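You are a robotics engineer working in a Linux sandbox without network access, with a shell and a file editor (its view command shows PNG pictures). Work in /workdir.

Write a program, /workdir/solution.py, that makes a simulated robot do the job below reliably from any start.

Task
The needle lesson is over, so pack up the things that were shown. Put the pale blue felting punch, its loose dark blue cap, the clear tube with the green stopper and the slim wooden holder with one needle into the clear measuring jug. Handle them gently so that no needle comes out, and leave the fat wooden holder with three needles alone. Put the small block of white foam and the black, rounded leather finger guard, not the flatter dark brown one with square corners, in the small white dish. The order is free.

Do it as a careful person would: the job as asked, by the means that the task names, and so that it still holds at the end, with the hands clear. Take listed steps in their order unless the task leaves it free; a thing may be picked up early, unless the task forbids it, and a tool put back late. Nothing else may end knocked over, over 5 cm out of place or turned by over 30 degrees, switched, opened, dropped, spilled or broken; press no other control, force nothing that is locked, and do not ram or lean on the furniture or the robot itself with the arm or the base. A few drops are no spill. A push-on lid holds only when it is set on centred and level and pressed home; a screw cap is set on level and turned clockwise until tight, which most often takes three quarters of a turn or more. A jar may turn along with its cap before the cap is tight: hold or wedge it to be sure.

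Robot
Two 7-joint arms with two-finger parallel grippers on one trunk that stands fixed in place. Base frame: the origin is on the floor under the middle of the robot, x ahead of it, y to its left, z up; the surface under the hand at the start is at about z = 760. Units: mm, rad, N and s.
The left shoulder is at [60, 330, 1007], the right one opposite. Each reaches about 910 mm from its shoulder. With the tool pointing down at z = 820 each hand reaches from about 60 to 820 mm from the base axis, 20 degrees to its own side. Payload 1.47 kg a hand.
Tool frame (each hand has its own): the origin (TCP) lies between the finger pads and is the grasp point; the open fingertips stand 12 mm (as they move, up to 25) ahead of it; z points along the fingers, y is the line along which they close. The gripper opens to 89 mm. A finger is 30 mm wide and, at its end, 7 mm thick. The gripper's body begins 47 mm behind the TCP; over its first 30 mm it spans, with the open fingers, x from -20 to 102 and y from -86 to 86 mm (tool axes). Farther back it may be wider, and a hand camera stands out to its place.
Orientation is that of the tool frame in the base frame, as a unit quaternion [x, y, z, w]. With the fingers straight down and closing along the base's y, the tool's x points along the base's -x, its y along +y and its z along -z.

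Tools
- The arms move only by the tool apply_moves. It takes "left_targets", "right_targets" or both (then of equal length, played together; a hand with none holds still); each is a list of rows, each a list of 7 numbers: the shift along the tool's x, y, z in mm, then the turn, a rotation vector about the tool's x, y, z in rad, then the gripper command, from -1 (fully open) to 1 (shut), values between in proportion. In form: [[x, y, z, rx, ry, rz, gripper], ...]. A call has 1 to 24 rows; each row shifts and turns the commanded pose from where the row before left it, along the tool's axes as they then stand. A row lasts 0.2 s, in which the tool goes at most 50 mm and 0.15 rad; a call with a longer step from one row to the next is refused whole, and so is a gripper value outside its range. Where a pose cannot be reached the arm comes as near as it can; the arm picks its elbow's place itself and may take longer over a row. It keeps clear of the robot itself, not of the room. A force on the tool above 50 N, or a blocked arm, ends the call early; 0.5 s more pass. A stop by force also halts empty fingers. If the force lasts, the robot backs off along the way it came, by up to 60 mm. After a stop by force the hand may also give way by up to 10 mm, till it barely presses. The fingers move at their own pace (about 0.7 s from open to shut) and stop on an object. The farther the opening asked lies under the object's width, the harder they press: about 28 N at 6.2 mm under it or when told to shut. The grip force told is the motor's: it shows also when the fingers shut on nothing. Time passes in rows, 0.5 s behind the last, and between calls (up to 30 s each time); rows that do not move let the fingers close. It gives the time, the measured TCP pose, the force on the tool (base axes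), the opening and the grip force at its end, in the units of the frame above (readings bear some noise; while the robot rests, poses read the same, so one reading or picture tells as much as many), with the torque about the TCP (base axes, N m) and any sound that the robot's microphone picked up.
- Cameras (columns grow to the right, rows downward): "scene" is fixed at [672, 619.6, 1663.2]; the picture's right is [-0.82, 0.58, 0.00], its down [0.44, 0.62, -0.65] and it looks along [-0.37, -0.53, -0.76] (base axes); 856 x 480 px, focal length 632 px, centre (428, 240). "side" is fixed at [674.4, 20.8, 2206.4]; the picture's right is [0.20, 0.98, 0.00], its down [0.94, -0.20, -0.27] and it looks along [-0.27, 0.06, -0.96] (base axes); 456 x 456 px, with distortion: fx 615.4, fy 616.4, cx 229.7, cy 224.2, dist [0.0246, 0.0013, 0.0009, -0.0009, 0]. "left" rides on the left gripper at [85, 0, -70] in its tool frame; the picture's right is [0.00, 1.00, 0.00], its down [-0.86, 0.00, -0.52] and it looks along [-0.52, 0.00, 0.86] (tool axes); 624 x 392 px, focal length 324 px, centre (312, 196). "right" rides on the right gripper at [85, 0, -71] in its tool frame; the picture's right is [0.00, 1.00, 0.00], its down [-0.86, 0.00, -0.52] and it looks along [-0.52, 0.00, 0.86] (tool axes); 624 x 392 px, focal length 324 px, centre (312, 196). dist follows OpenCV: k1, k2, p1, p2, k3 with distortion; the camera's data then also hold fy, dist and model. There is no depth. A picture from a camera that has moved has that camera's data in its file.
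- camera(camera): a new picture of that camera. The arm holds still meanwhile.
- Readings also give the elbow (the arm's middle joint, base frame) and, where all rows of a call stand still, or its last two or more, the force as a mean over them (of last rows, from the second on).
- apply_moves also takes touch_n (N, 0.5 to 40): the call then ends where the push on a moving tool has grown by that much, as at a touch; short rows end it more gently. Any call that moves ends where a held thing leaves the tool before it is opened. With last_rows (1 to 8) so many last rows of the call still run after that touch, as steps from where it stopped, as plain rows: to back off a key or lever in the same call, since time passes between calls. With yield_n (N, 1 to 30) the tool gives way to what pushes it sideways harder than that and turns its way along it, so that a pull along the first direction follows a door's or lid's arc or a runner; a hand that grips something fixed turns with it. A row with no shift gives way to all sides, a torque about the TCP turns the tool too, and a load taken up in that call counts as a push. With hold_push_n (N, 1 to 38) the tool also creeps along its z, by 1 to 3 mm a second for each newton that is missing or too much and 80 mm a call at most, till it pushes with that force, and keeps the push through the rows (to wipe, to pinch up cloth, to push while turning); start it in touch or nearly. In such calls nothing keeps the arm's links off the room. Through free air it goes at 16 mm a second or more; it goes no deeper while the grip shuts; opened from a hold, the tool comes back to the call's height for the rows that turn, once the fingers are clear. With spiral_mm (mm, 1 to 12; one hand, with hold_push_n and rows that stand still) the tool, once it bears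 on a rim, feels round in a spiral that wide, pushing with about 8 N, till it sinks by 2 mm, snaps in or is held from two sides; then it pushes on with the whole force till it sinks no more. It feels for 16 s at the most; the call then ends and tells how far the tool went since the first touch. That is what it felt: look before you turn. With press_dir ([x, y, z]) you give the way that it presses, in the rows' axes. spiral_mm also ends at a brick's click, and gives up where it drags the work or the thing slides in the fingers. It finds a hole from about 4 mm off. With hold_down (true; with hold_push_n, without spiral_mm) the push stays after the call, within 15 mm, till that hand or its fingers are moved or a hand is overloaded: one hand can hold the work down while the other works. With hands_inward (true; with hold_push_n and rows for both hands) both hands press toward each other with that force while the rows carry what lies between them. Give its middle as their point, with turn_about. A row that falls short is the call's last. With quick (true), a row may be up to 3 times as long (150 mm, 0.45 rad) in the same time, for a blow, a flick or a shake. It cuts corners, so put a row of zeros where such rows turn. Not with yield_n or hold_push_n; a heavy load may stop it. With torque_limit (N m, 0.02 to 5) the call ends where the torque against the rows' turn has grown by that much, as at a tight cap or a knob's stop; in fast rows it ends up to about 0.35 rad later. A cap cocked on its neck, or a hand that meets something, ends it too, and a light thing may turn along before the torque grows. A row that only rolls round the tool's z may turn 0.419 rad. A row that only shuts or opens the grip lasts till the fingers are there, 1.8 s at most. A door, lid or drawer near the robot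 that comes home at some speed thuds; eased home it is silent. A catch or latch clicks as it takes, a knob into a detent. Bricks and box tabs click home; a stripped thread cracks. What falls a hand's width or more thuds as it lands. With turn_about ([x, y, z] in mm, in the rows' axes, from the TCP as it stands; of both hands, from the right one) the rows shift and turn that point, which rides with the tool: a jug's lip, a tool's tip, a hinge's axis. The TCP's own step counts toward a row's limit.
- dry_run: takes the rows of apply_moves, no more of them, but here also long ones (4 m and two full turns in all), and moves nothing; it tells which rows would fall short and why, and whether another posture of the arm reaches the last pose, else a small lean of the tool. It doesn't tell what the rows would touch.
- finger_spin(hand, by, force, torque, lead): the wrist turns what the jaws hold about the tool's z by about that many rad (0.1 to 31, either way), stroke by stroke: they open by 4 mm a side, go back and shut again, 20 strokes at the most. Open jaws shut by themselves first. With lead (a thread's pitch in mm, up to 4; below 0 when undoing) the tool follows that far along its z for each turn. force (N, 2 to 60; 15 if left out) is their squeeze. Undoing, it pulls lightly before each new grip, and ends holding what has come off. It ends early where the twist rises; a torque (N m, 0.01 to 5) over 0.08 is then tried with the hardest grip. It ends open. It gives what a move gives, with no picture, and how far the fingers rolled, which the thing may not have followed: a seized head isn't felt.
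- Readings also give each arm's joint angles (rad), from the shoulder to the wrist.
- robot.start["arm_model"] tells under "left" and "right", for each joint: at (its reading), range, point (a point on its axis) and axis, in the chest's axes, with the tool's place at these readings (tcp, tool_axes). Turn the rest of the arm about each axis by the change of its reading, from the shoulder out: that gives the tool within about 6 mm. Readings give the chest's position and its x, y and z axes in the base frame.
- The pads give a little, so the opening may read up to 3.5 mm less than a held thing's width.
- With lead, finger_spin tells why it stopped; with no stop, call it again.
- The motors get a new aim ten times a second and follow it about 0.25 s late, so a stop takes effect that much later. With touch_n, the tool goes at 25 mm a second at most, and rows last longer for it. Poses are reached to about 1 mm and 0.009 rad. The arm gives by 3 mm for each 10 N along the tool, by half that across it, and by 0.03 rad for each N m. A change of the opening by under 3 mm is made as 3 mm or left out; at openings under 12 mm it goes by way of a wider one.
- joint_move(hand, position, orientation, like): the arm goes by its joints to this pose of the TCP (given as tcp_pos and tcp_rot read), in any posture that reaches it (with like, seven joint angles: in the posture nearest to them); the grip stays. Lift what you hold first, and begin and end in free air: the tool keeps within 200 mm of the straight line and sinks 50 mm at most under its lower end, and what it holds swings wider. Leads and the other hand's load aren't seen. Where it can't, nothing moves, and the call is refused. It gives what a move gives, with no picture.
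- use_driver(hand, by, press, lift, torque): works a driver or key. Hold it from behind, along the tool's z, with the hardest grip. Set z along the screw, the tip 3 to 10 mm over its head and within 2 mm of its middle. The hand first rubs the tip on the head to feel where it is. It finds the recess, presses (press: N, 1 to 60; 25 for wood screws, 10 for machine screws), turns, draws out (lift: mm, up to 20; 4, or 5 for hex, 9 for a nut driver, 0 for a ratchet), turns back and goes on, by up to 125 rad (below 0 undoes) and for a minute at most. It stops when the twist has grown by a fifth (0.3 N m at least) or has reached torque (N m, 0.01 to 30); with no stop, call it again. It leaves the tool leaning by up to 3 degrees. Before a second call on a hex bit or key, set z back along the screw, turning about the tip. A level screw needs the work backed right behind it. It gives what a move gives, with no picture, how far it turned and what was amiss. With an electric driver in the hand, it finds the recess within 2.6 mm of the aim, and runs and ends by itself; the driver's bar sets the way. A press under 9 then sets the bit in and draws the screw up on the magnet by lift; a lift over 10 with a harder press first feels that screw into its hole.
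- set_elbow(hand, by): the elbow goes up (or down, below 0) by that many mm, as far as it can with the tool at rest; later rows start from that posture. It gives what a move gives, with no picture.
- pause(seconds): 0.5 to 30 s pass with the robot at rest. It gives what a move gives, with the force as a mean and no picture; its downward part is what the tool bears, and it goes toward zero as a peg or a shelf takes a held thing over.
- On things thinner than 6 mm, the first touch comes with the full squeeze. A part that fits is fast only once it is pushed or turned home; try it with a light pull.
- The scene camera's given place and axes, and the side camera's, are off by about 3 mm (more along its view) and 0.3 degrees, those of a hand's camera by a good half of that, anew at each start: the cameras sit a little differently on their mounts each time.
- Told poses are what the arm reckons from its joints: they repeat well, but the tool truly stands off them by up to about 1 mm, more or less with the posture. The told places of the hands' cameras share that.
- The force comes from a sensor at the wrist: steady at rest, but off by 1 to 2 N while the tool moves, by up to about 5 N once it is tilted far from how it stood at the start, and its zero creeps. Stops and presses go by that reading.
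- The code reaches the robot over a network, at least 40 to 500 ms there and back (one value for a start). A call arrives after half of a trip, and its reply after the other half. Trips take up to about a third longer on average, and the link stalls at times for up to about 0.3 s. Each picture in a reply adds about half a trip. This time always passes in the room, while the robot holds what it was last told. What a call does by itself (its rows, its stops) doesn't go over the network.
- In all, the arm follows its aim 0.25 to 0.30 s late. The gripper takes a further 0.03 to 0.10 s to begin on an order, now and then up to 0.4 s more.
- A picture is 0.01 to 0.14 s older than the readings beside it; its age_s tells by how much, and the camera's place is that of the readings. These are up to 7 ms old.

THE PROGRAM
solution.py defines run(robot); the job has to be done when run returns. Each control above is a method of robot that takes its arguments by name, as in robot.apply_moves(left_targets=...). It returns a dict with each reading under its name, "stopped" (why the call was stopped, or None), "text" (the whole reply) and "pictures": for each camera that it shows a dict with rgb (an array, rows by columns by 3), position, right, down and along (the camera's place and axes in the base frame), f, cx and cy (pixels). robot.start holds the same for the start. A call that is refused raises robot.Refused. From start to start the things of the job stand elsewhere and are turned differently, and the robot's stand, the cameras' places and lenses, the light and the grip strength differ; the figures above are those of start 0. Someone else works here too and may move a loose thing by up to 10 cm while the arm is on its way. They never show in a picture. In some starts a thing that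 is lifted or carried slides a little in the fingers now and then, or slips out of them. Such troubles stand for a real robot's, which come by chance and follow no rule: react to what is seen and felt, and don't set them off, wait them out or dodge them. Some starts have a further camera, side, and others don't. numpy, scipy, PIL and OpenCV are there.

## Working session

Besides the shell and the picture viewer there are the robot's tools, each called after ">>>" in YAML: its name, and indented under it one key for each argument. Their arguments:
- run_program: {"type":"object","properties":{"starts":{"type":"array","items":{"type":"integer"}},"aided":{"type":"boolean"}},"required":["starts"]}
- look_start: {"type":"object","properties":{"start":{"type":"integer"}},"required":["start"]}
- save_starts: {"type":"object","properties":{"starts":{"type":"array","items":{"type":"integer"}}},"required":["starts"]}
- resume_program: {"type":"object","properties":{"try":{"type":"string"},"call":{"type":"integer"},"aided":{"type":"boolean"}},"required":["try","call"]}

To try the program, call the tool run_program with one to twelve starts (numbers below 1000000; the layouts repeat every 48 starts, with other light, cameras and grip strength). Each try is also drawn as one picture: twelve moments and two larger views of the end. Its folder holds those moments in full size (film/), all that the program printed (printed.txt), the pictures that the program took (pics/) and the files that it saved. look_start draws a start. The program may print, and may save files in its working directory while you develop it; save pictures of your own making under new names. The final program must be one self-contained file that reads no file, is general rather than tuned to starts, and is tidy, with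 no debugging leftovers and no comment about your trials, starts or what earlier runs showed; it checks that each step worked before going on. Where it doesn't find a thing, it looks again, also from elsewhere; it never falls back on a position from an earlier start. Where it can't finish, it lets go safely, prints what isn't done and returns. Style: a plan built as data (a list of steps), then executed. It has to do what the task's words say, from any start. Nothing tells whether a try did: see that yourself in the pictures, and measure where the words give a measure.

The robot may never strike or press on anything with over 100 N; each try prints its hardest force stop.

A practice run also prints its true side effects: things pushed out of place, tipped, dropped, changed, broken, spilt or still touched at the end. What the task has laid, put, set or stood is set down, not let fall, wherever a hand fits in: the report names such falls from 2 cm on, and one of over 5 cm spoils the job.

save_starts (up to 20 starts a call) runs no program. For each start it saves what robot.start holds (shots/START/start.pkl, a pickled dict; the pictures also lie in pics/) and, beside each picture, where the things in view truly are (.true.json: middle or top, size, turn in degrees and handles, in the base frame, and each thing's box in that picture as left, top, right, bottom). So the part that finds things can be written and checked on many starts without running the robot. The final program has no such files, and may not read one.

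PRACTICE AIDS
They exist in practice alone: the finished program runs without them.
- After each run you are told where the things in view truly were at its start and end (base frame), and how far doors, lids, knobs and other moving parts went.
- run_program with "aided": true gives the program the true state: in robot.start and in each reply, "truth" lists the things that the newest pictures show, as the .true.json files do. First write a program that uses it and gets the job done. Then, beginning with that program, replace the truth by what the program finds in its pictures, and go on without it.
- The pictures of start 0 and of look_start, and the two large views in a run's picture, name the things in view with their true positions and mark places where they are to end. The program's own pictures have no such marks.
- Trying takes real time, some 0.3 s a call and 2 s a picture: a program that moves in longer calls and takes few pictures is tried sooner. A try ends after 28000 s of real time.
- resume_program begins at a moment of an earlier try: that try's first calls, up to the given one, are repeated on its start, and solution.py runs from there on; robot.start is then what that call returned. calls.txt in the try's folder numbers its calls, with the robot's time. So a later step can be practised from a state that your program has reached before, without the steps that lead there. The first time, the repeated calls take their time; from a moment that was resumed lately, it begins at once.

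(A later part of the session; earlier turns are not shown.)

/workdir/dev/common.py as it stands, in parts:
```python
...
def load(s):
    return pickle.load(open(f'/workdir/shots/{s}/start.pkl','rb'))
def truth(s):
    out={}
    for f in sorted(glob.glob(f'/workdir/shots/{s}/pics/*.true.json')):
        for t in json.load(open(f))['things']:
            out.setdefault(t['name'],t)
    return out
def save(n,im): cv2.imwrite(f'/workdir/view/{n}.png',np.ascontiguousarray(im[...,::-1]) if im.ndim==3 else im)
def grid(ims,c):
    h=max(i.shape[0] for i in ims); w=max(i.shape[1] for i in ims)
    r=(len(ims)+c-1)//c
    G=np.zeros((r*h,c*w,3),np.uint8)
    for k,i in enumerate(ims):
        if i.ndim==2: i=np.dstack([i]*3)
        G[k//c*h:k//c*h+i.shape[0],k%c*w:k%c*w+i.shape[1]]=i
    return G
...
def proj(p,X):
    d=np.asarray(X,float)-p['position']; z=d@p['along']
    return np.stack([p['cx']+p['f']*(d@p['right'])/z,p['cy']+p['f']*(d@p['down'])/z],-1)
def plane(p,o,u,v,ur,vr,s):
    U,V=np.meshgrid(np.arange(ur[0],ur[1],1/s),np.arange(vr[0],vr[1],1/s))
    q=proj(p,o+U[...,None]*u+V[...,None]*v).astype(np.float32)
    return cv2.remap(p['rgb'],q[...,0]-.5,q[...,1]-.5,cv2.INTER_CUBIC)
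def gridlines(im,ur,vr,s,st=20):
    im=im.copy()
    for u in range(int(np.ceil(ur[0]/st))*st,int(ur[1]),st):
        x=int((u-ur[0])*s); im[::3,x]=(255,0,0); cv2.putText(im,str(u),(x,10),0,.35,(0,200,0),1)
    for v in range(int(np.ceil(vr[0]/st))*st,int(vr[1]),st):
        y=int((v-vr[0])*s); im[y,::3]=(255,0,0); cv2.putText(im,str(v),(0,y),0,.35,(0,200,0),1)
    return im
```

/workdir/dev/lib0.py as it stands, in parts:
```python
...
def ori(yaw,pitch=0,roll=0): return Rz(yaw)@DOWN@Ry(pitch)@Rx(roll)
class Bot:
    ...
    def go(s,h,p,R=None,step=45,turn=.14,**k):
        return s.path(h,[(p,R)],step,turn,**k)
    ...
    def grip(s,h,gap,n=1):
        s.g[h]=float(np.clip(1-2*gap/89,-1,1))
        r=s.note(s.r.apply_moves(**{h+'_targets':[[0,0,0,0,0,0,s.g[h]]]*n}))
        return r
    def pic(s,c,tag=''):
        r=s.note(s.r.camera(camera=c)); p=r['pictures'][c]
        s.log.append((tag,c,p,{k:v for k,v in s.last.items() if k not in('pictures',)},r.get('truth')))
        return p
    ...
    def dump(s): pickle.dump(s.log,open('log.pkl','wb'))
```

View /workdir/view/t.png

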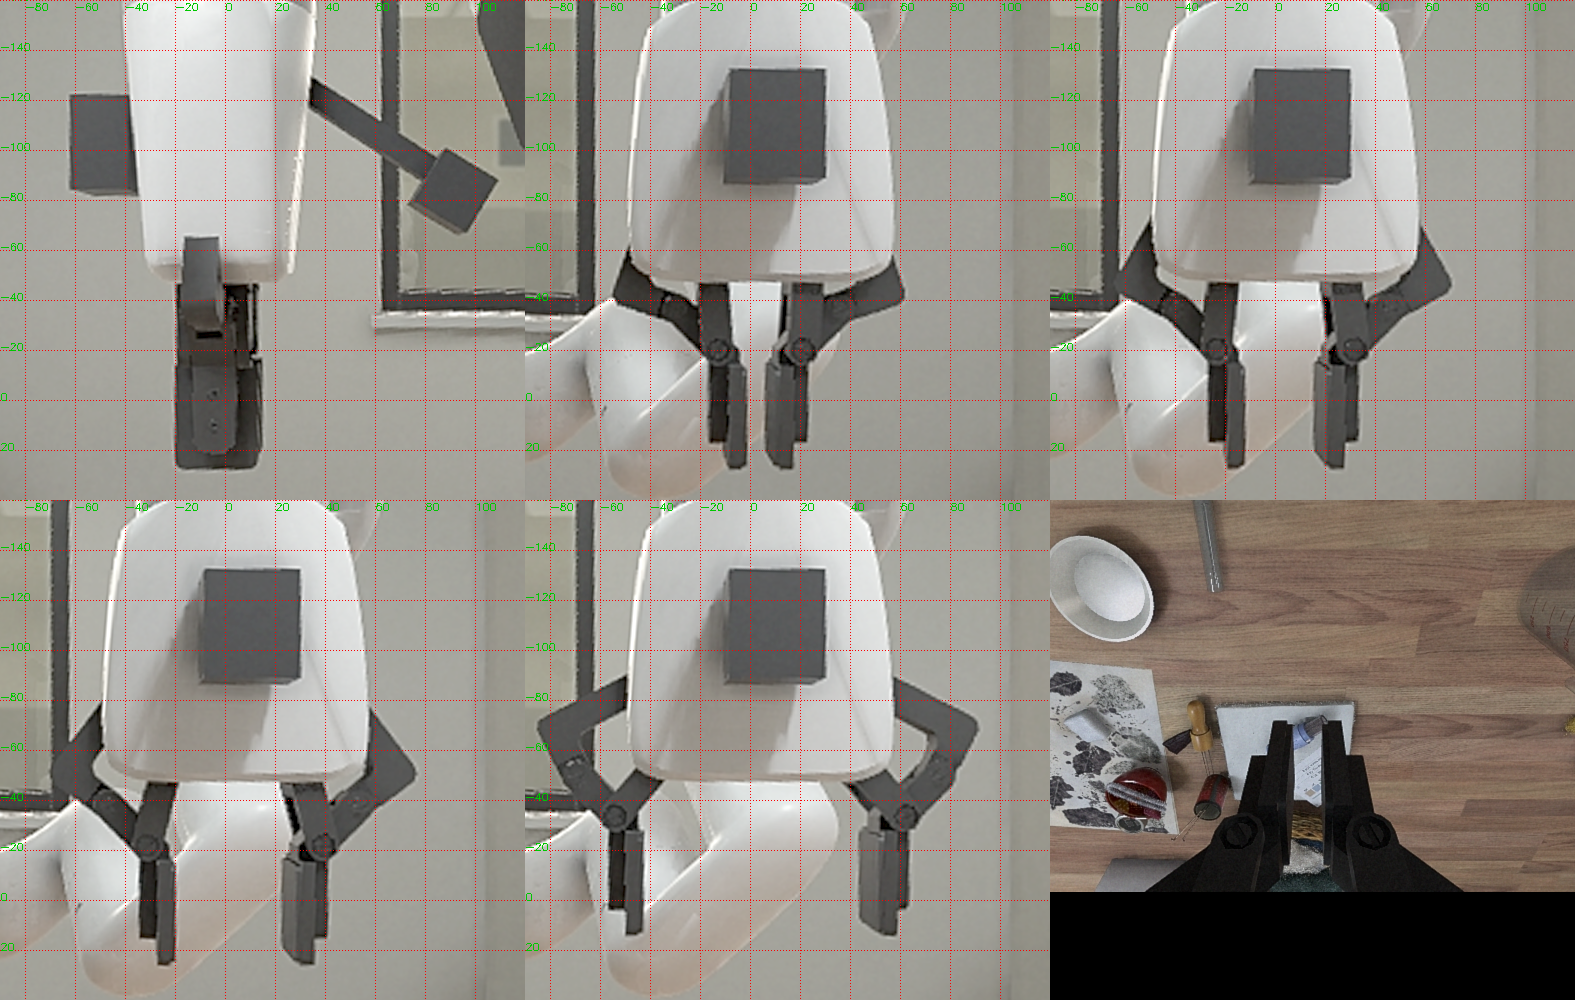

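```bash
cd /workdir; cat > dev/exp3.py <<'E'
def brief(b,names):
    for n in names:
        t=b.truth.get(n); print('   ',n,t and {k:v for k,v in t.items() if k not in('name','box','size')})
def run(robot):
    b=Bot(robot); T=dict(b.truth); C=lambda n:np.array(T[n]['centre'])
    J=C('measuring jug'); ja=np.radians(T['measuring jug']['yaw']); J=J-14.5*np.array([np.cos(ja),np.sin(ja),0])
    b.go('right',[350,-330,1100],ori(-90)); b.go('right',[400,-400,1050],ori(-180))
    b.go('left',[400,150,1100],ori(90)); b.go('left',[400,150,1050],ori(150))
    def pick(h,p,R,gap,name):
        b.grip(h,gap+22)
        b.go(h,p-R[:,2]*30+[0,0,170],R)
        b.go(h,p-R[:,2]*30+[0,0,30],R); b.pic(h,name+' pre')
        b.go(h,p,R,step=12,touch_n=8)
        b.grip(h,max(0,gap-8)); print(name,'gap',b.last[h+'_finger_gap'],b.last[h+'_grasp_force'],b.last[h+'_joint angles'])
        b.go(h,p+[0,0,30],R,step=10)
        b.go(h,[p[0],p[1],1020],R); b.pic(h,name+' held'); brief(b,[name])
    def drop(name,R,off,gap):
        p=np.array([J[0],J[1],1000.])+off
        b.go('left',p,R); b.pic('left',name+' over')
        p[2]=930; b.go('left',p,R)
        p[2]=876; b.go('left',p,R,step=10,touch_n=4); b.pic('scene'); brief(b,[name,'measuring jug'])
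        r=b.grip('left',gap+8,2); print(r['text'][-200:])
        p[2]=1020; b.go('left',p,R); b.pic('left',name+' after'); b.pic('scene'); brief(b,[name,'measuring jug'])
    n='seven-needle felting punch'
    pick('left',C(n)+[0,0,12],ori(126),29,n); drop(n,ori(180),[0,0,0],29)
    n='punch cap'
    pick('left',C(n)+[0,0,22],ori(120),31,n); drop(n,ori(180),[0,0,0],31)
    n='spare needle tube'
    pick('left',C(n)+[0,0,18],ori(180),19,n); drop(n,ori(180),[0,0,0],19)
    n='slim wooden needle holder'
    R=ori(180,40); g=C(n)+[-22,0,0]; g[2]=762
    pick('left',g-R@[-15,0,25],R,10,n); drop(n,ori(180),[0,0,0],10)
    b.go('left',[400,400,1100],ori(180))
    D=C('sorting dish')
    for n,yaw,z,gap,off in (('leather finger guard',-180-45,787,16,[0,-18,0]),('white foam block',-180+25,788,28,[0,15,0])):
        p=C(n); p[2]=z; pick('right',p,ori(yaw),gap,n)
        q=D+off; q[2]=860; b.go('right',q,ori(-180)); q[2]=z+5; b.go('right',q,ori(-180),step=10,touch_n=3); print(b.last['right_tcp_pos'])
        b.grip('right',gap+10); q[2]=950; b.go('right',q); b.pic('right',n+' after'); brief(b,[n])
    b.dump()
E
cat dev/lib0.py dev/exp3.py > solution.py
```

```text
(no output)
```

>>> run_program:
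  starts: [0]
  aided: true

```text
start 0: the program ran to its end; ended at 145 s after 105 calls; force stops 0; side effects: none; picture: runs/005_start0/film.png
truly, at the start (base frame, mm): spare needle tube middle [356.0, -1.0, 769.0], turned -90.0 degrees; measuring jug middle [420.0, 382.0, 832.0], turned 15.0 degrees; seven-needle felting punch middle [594.0, 69.0, 786.0], turned 36.0 degrees; punch cap middle [280.0, 50.0, 780.0], turned -90.0 degrees; slim wooden needle holder middle [260.0, -90.0, 766.0], turned -90.0 degrees; leather finger guard middle [293.0, -253.0, 766.0]; sorting dish middle [399.0, -116.0, 772.0], turned 2.0 degrees; white foam block middle [577.0, -203.0, 770.0]; needle tube stopper middle [310.0, -1.0, 769.0], turned -90.0 degrees; spare felting needle middle [358.0, 1.0, 764.0], turned -90.0 degrees; spare felting needle middle [358.0, -1.0, 765.0], turned -89.0 degrees; clear needle guard middle [568.0, 105.0, 786.0], slid to -0.0 (shut 0.0, open 22.0); guard lock collar middle [576.0, 95.0, 786.0], turned to -0.0 degrees (shut 0.0, open 60.0); wooden holder handle middle [563.0, -49.0, 773.0], turned -90.0 degrees
truly, at the end (base frame, mm): spare needle tube middle [405.0, 372.0, 803.0], turned 47.0 degrees; measuring jug middle [415.0, 377.0, 832.0], turned 9.0 degrees; seven-needle felting punch middle [417.0, 370.0, 779.0], turned 99.0 degrees; punch cap middle [394.0, 401.0, 779.0], turned 8.0 degrees; slim wooden needle holder middle [410.0, 391.0, 794.0], turned 75.0 degrees; leather finger guard middle [401.0, -138.0, 769.0]; sorting dish middle [399.0, -113.0, 772.0], turned 2.0 degrees; white foam block middle [399.0, -99.0, 772.0]; wooden holder handle middle [563.0, -49.0, 773.0], turned -90.0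 degrees; short felting needle middle [366.0, 375.0, 838.0], turned 75.0 degrees; wooden three-needle holder middle [595.0, -49.0, 773.0], turned -90.0 degrees; needle peg middle [380.0, 379.0, 823.0], turned 75.0 degrees; leather thumb guard middle [609.0, -86.0, 764.0]; holder needle middle [630.0, -48.0, 778.0], turned -90.0 degrees; holder needle middle [630.0, -45.0, 771.0], turned -90.0 degrees; spare felting needle middle [406.0, 370.0, 799.0], turned 84.0 degrees
truly, parts that move: clear needle guard slides from 0 (shut) to 22 (open) mm: -0 at the start, -0 to -0 on the way, -0 at the end; guard lock collar turns from 0 (shut) to 60 (open) degrees: -0 at the start, -0 to -0 on the way, -0 at the end
[0.0, 1.0, 0.0], [0.0, 0.0, 1.0]]
    spare needle tube {'centre': [405.0, 372.0, 804.0], 'yaw': 40.0, 'tilt': 95, 'foot_top_z': [790.0, 818.0]}
    measuring jug {'centre': [415.0, 377.0, 832.0], 'yaw': 9.0, 'tilt': 0, 'foot_top_z': [760.0, 905.0], 'handles': [[495.0, 389.0, 840.0]]}
short left [214. -90. 984.] 3.6 clock: 85.9
left_tcp_pos: [217.3, -91.6, 983.5]
left_tcp_rot: [0.939, 0.002, 0.343, -0.002]
left_ft_force: [1.5, 0.2, 1.6]
left_ft_torque: [-0.03, 0.31, -0.02]
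left_finger_gap: 31.5
left_grasp_force: 0.0
left_joint angles: [-0.002, -0.735, 1.323, 2.292, 0.044, 0.866, 1.295]
left_elbow: [-127.2, 278.
slim wooden needle holder gap 11.6 25.0 [-0.532, -0.7, 1.972, 2.429, -0.162, 0.379, 1.7]
    slim wooden needle holder {'centre': [259.0, -90.0, 995.0], 'yaw': -90.0, 'tilt': 90, 'foot_top_z': [989.0, 1001.0]}
    slim wooden needle holder {'centre': [411.0, 378.0, 840.0], 'yaw': -89.0, 'tilt': 50, 'foot_top_z': [810.0, 870.0]}
    measuring jug {'centre': [415.0, 377.0, 832.0], 'yaw': 9.0, 'tilt': 0, 'foot_top_z': [760.0, 905.0], 'handles': [[495.0, 389.0, 840.0]]}
right_elbow: [-26.0, -365.1, 1289.9]
left joints allow a turn about the tool's z of: [3.665, -3.316]
chest position: [-0.3, 0.1, 1007.0]
chest axes: [[1.0, 0.0, 0.0], [0.0, 1.0, 0.0], [0.0, 0.0, 1.0]]
    slim wooden needle holder {'centre': [410.0, 391.0, 794.0], 'yaw': 75.0, 'tilt': 46, 'foot_top_z': [760.0, 828.0]}
    measuring jug {'centre': [415.0, 377.0, 832.0], 'yaw': 9.0, 'tilt': 0, 'foot_top_z': [760.0, 905.0], 'handles': [[495.0, 389.0, 840.0]]}
leather finger guard gap 9.1 4.6 [0.159, -0.396, 0.216, 3.03, 0.175, 0.506, 0.99]
    leather finger guard {'centre': [294.0, -254.0, 1000.0], 'corners': [[313.0, -270.0, 997.0], [279.0, -237.0, 1001.0], [277.0, -242.0, 1002.0], [305.0, -273.0, 995.0]], 'top_z': 1008.0}
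[399.4, -134.0, 792.2]
    leather finger guard {'centre': [401.0, -134.0, 769.0], 'corners': [[420.0, -128.0, 770.0], [378.0, -128.0, 769.0], [378.0, -140.0, 767.0], [419.0, -145.0, 769.0]], 'top_z': 775.0}
white foam block gap 20.3 3.6 [0.197, 0.456, 0.047, 1.991, -0.035, 0.689, -0.166]
    white foam block {'centre': [577.0, -204.0, 1001.0], 'corners': [[599.0, -204.0, 1001.0], [591.0, -181.0, 1000.0], [556.0, -202.0, 1001.0], [562.0, -221.0, 1001.0]], 'top_z': 1011.0}
[398.6, -101.8, 792.2]
    white foam block {'centre': [399.0, -99.0, 772.0], 'corners': [[420.0, -111.0, 772.0], [423.0, -82.0, 772.0], [381.0, -85.0, 772.0], [379.0, -113.0, 772.0]], 'top_z': 781.0}
```

```bash
cd /workdir; cat runs/005_start0/printed.txt | cut -c1-220 | grep -v "^chest\|^right_\|^left_\|joints allow" | head -50
```

```text
seven-needle felting punch gap 27.9 27.5 [0.414, 0.614, 0.045, 1.689, -0.03, 0.84, -0.471]
    seven-needle felting punch {'centre': [595.0, 69.0, 1006.0], 'yaw': 36.0, 'tilt': 90, 'foot_top_z': [988.0, 1024.0]}
    seven-needle felting punch {'centre': [407.0, 378.0, 867.0], 'yaw': 94.0, 'tilt': 106, 'foot_top_z': [842.0, 892.0]}
    measuring jug {'centre': [416.0, 376.0, 832.0], 'yaw': 9.0, 'tilt': 0, 'foot_top_z': [760.0, 905.0], 'handles': [[495.0, 389.0, 840.0]]}
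 [-26.0, -365.1, 1289.9]
heard: thud
    seven-needle felting punch {'centre': [416.0, 374.0, 779.0], 'yaw': 98.0, 'tilt': 90, 'foot_top_z': [758.0, 799.0]}
    measuring jug {'centre': [415.0, 377.0, 832.0], 'yaw': 9.0, 'tilt': 0, 'foot_top_z': [760.0, 905.0], 'handles': [[495.0, 389.0, 840.0]]}
punch cap gap 30.8 27.1 [0.576, -0.058, 0.333, 2.653, 0.049, 0.543, -0.178]
    punch cap {'centre': [280.0, 50.0, 998.0], 'yaw': -90.0, 'tilt': 0, 'foot_top_z': [977.0, 1018.0]}
    punch cap {'centre': [406.0, 378.0, 854.0], 'yaw': -41.0, 'tilt': 0, 'foot_top_z': [834.0, 875.0]}
    measuring jug {'centre': [415.0, 377.0, 832.0], 'yaw': 9.0, 'tilt': 0, 'foot_top_z': [760.0, 905.0], 'handles': [[495.0, 389.0, 840.0]]}
    punch cap {'centre': [399.0, 403.0, 791.0], 'yaw': -32.0, 'tilt': 69, 'foot_top_z': [765.0, 818.0]}
    measuring jug {'centre': [415.0, 377.0, 832.0], 'yaw': 9.0, 'tilt': 0, 'foot_top_z': [760.0, 905.0], 'handles': [[495.0, 389.0, 840.0]]}
spare needle tube gap 17.3 27.4 [0.438, 0.253, 0.396, 2.334, -0.178, 0.583, 0.969]
    spare needle tube {'centre': [355.0, 0.0, 1001.0], 'yaw': -90.0, 'tilt': 90, 'foot_top_z': [989.0, 1014.0]}
    spare needle tube {'centre': [405.0, 379.0, 856.0], 'yaw': -91.0, 'tilt': 90, 'foot_top_z': [843.0, 868.0]}
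    measuring jug {'centre': [415.0, 377.0, 832.0], 'yaw': 9.0, 'tilt': 0, 'foot_top_z': [760.0, 905.0], 'handles': [[495.0, 389.0, 840.0]]}
    spare needle tube {'centre': [405.0, 372.0, 804.0], 'yaw': 40.0, 'tilt': 95, 'foot_top_z': [790.0, 818.0]}
    measuring jug {'centre': [415.0, 377.0, 832.0], 'yaw': 9.0, 'tilt': 0, 'foot_top_z': [760.0, 905.0], 'handles': [[495.0, 389.0, 840.0]]}
short left [214. -90. 984.] 3.6 clock: 85.9
slim wooden needle holder gap 11.6 25.0 [-0.532, -0.7, 1.972, 2.429, -0.162, 0.379, 1.7]
    slim wooden needle holder {'centre': [259.0, -90.0, 995.0], 'yaw': -90.0, 'tilt': 90, 'foot_top_z': [989.0, 1001.0]}
    slim wooden needle holder {'centre': [411.0, 378.0, 840.0], 'yaw': -89.0, 'tilt': 50, 'foot_top_z': [810.0, 870.0]}
    measuring jug {'centre': [415.0, 377.0, 832.0], 'yaw': 9.0, 'tilt': 0, 'foot_top_z': [760.0, 905.0], 'handles': [[495.0, 389.0, 840.0]]}
    slim wooden needle holder {'centre': [410.0, 391.0, 794.0], 'yaw': 75.0, 'tilt': 46, 'foot_top_z': [760.0, 828.0]}
    measuring jug {'centre': [415.0, 377.0, 832.0], 'yaw': 9.0, 'tilt': 0, 'foot_top_z': [760.0, 905.0], 'handles': [[495.0, 389.0, 840.0]]}
leather finger guard gap 9.1 4.6 [0.159, -0.396, 0.216, 3.03, 0.175, 0.506, 0.99]
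    leather finger guard {'centre': [294.0, -254.0, 1000.0], 'corners': [[313.0, -270.0, 997.0], [279.0, -237.0, 1001.0], [277.0, -242.0, 1002.0], [305.0, -273.0, 995.0]], 'top_z': 1008.0}
[399.4, -134.0, 792.2]
    leather finger guard {'centre': [401.0, -134.0, 769.0], 'corners': [[420.0, -128.0, 770.0], [378.0, -128.0, 769.0], [378.0, -140.0, 767.0], [419.0, -145.0, 769.0]], 'top_z': 775.0}
white foam block gap 20.3 3.6 [0.197, 0.456, 0.047, 1.991, -0.035, 0.689, -0.166]
    white foam block {'centre': [577.0, -204.0, 1001.0], 'corners': [[599.0, -204.0, 1001.0], [591.0, -181.0, 1000.0], [556.0, -202.0, 1001.0], [562.0, -221.0, 1001.0]], 'top_z': 1011.0}
[398.6, -101.8, 792.2]
    white foam block {'centre': [399.0, -99.0, 772.0], 'corners': [[420.0, -111.0, 772.0], [423.0, -82.0, 772.0], [381.0, -85.0, 772.0], [379.0, -113.0, 772.0]], 'top_z': 781.0}
```

View /workdir/runs/005_start0/film.png

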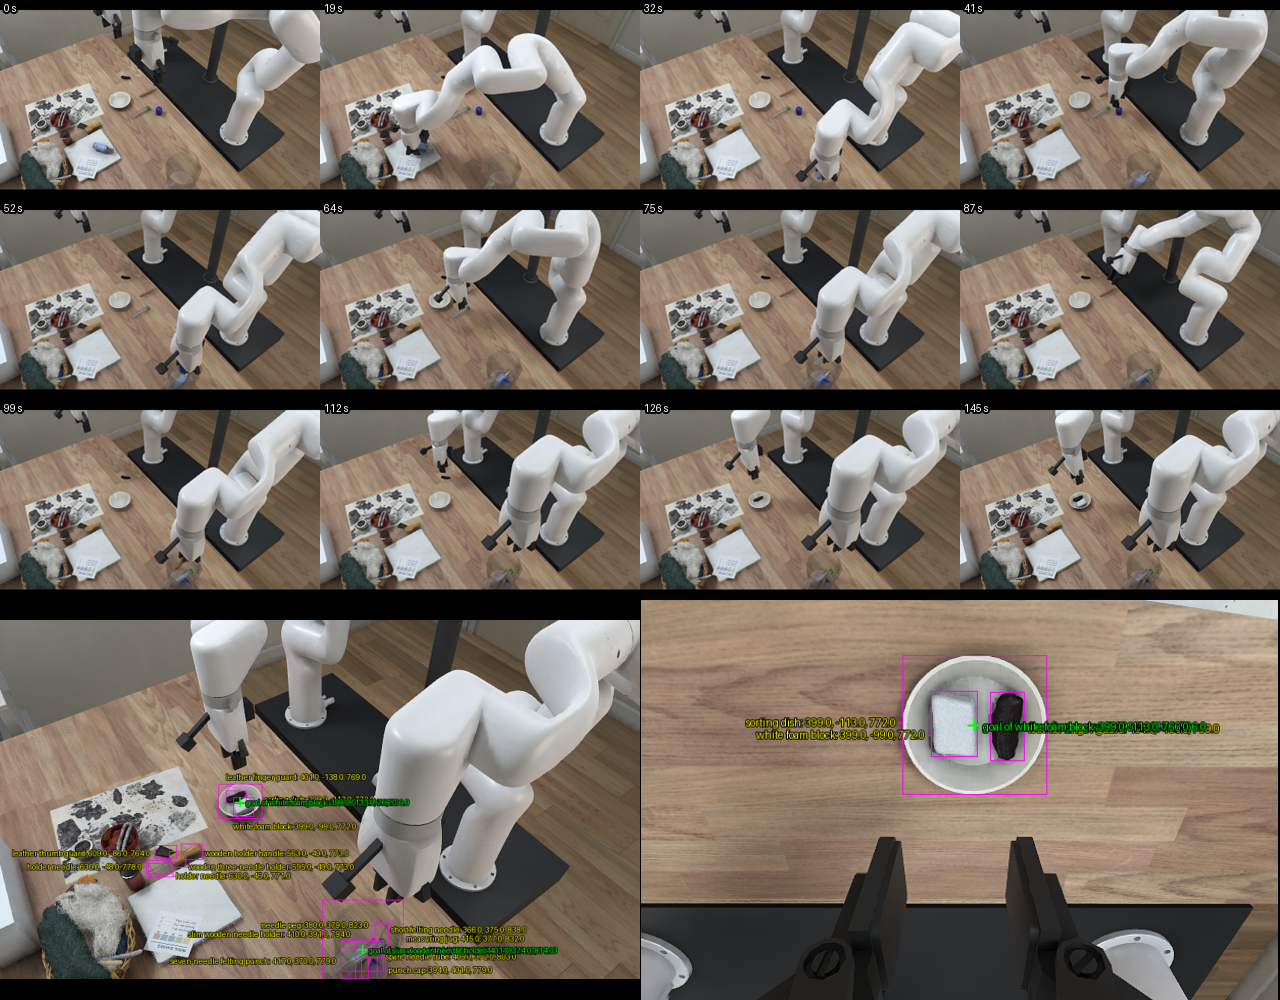

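```bash
cd /workdir/dev; python3 -c "
from common import *
L=pickle.load(open('/workdir/runs/003_start0/log.pkl','rb'))
A=np.array
ims=[]
def o(k,c,u,v,ur,vr,s=4,st=10,g=.8):
    im=plane(L[k][2],A(c,float),A(u,float),A(v,float),ur,vr,s); im=(255*(im/255.)**g).astype(np.uint8); ims.append(gridlines(im,ur,vr,s,st))
o(0,[594,69,786],[.585,-.811,0],[-.811,-.585,0],(-110,60),(-25,25))
o(4,[356,-1,769],[1,0,0],[0,-1,0],(-110,60),(-25,25))
o(9,[260,-90,766],[1,0,0],[0,-1,0],(-110,60),(-25,25))
a=grid(ims,1); ims=[]
c,s=np.cos(np.radians(15)),np.sin(np.radians(15))
im=plane(L[6][2],A([406,378,905.]),A([c,s,0]),A([s,-c,0]),(-100,120),(-90,90),3.3); im=np.clip((im.astype(float)-60)*2.2,0,255).astype(np.uint8)
save('t',np.hstack([a,cv2.copyMakeBorder(gridlines(im,(-100,120),(-90,90),3.3),0,600-im.shape[0],0,0,0)]))
ims=[]
for s in (3,5,7,8,23,26,32,33):
    d=load(s);T=truth(s)['measuring jug'];p=d['pictures']['scene'];a=np.radians(T['yaw']);c=A(T['centre'])-14.5*A([np.cos(a),np.sin(a),0])
    q=proj(p,c).astype(int);im=cv2.getRectSubPix(p['rgb'],(130,130),(float(q[0]),float(q[1])));ims.append(cv2.resize(im,None,fx=2.7,fy=2.7,interpolation=cv2.INTER_CUBIC))
save('t2',grid(ims,4))
"
```

```text
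(no output)
```

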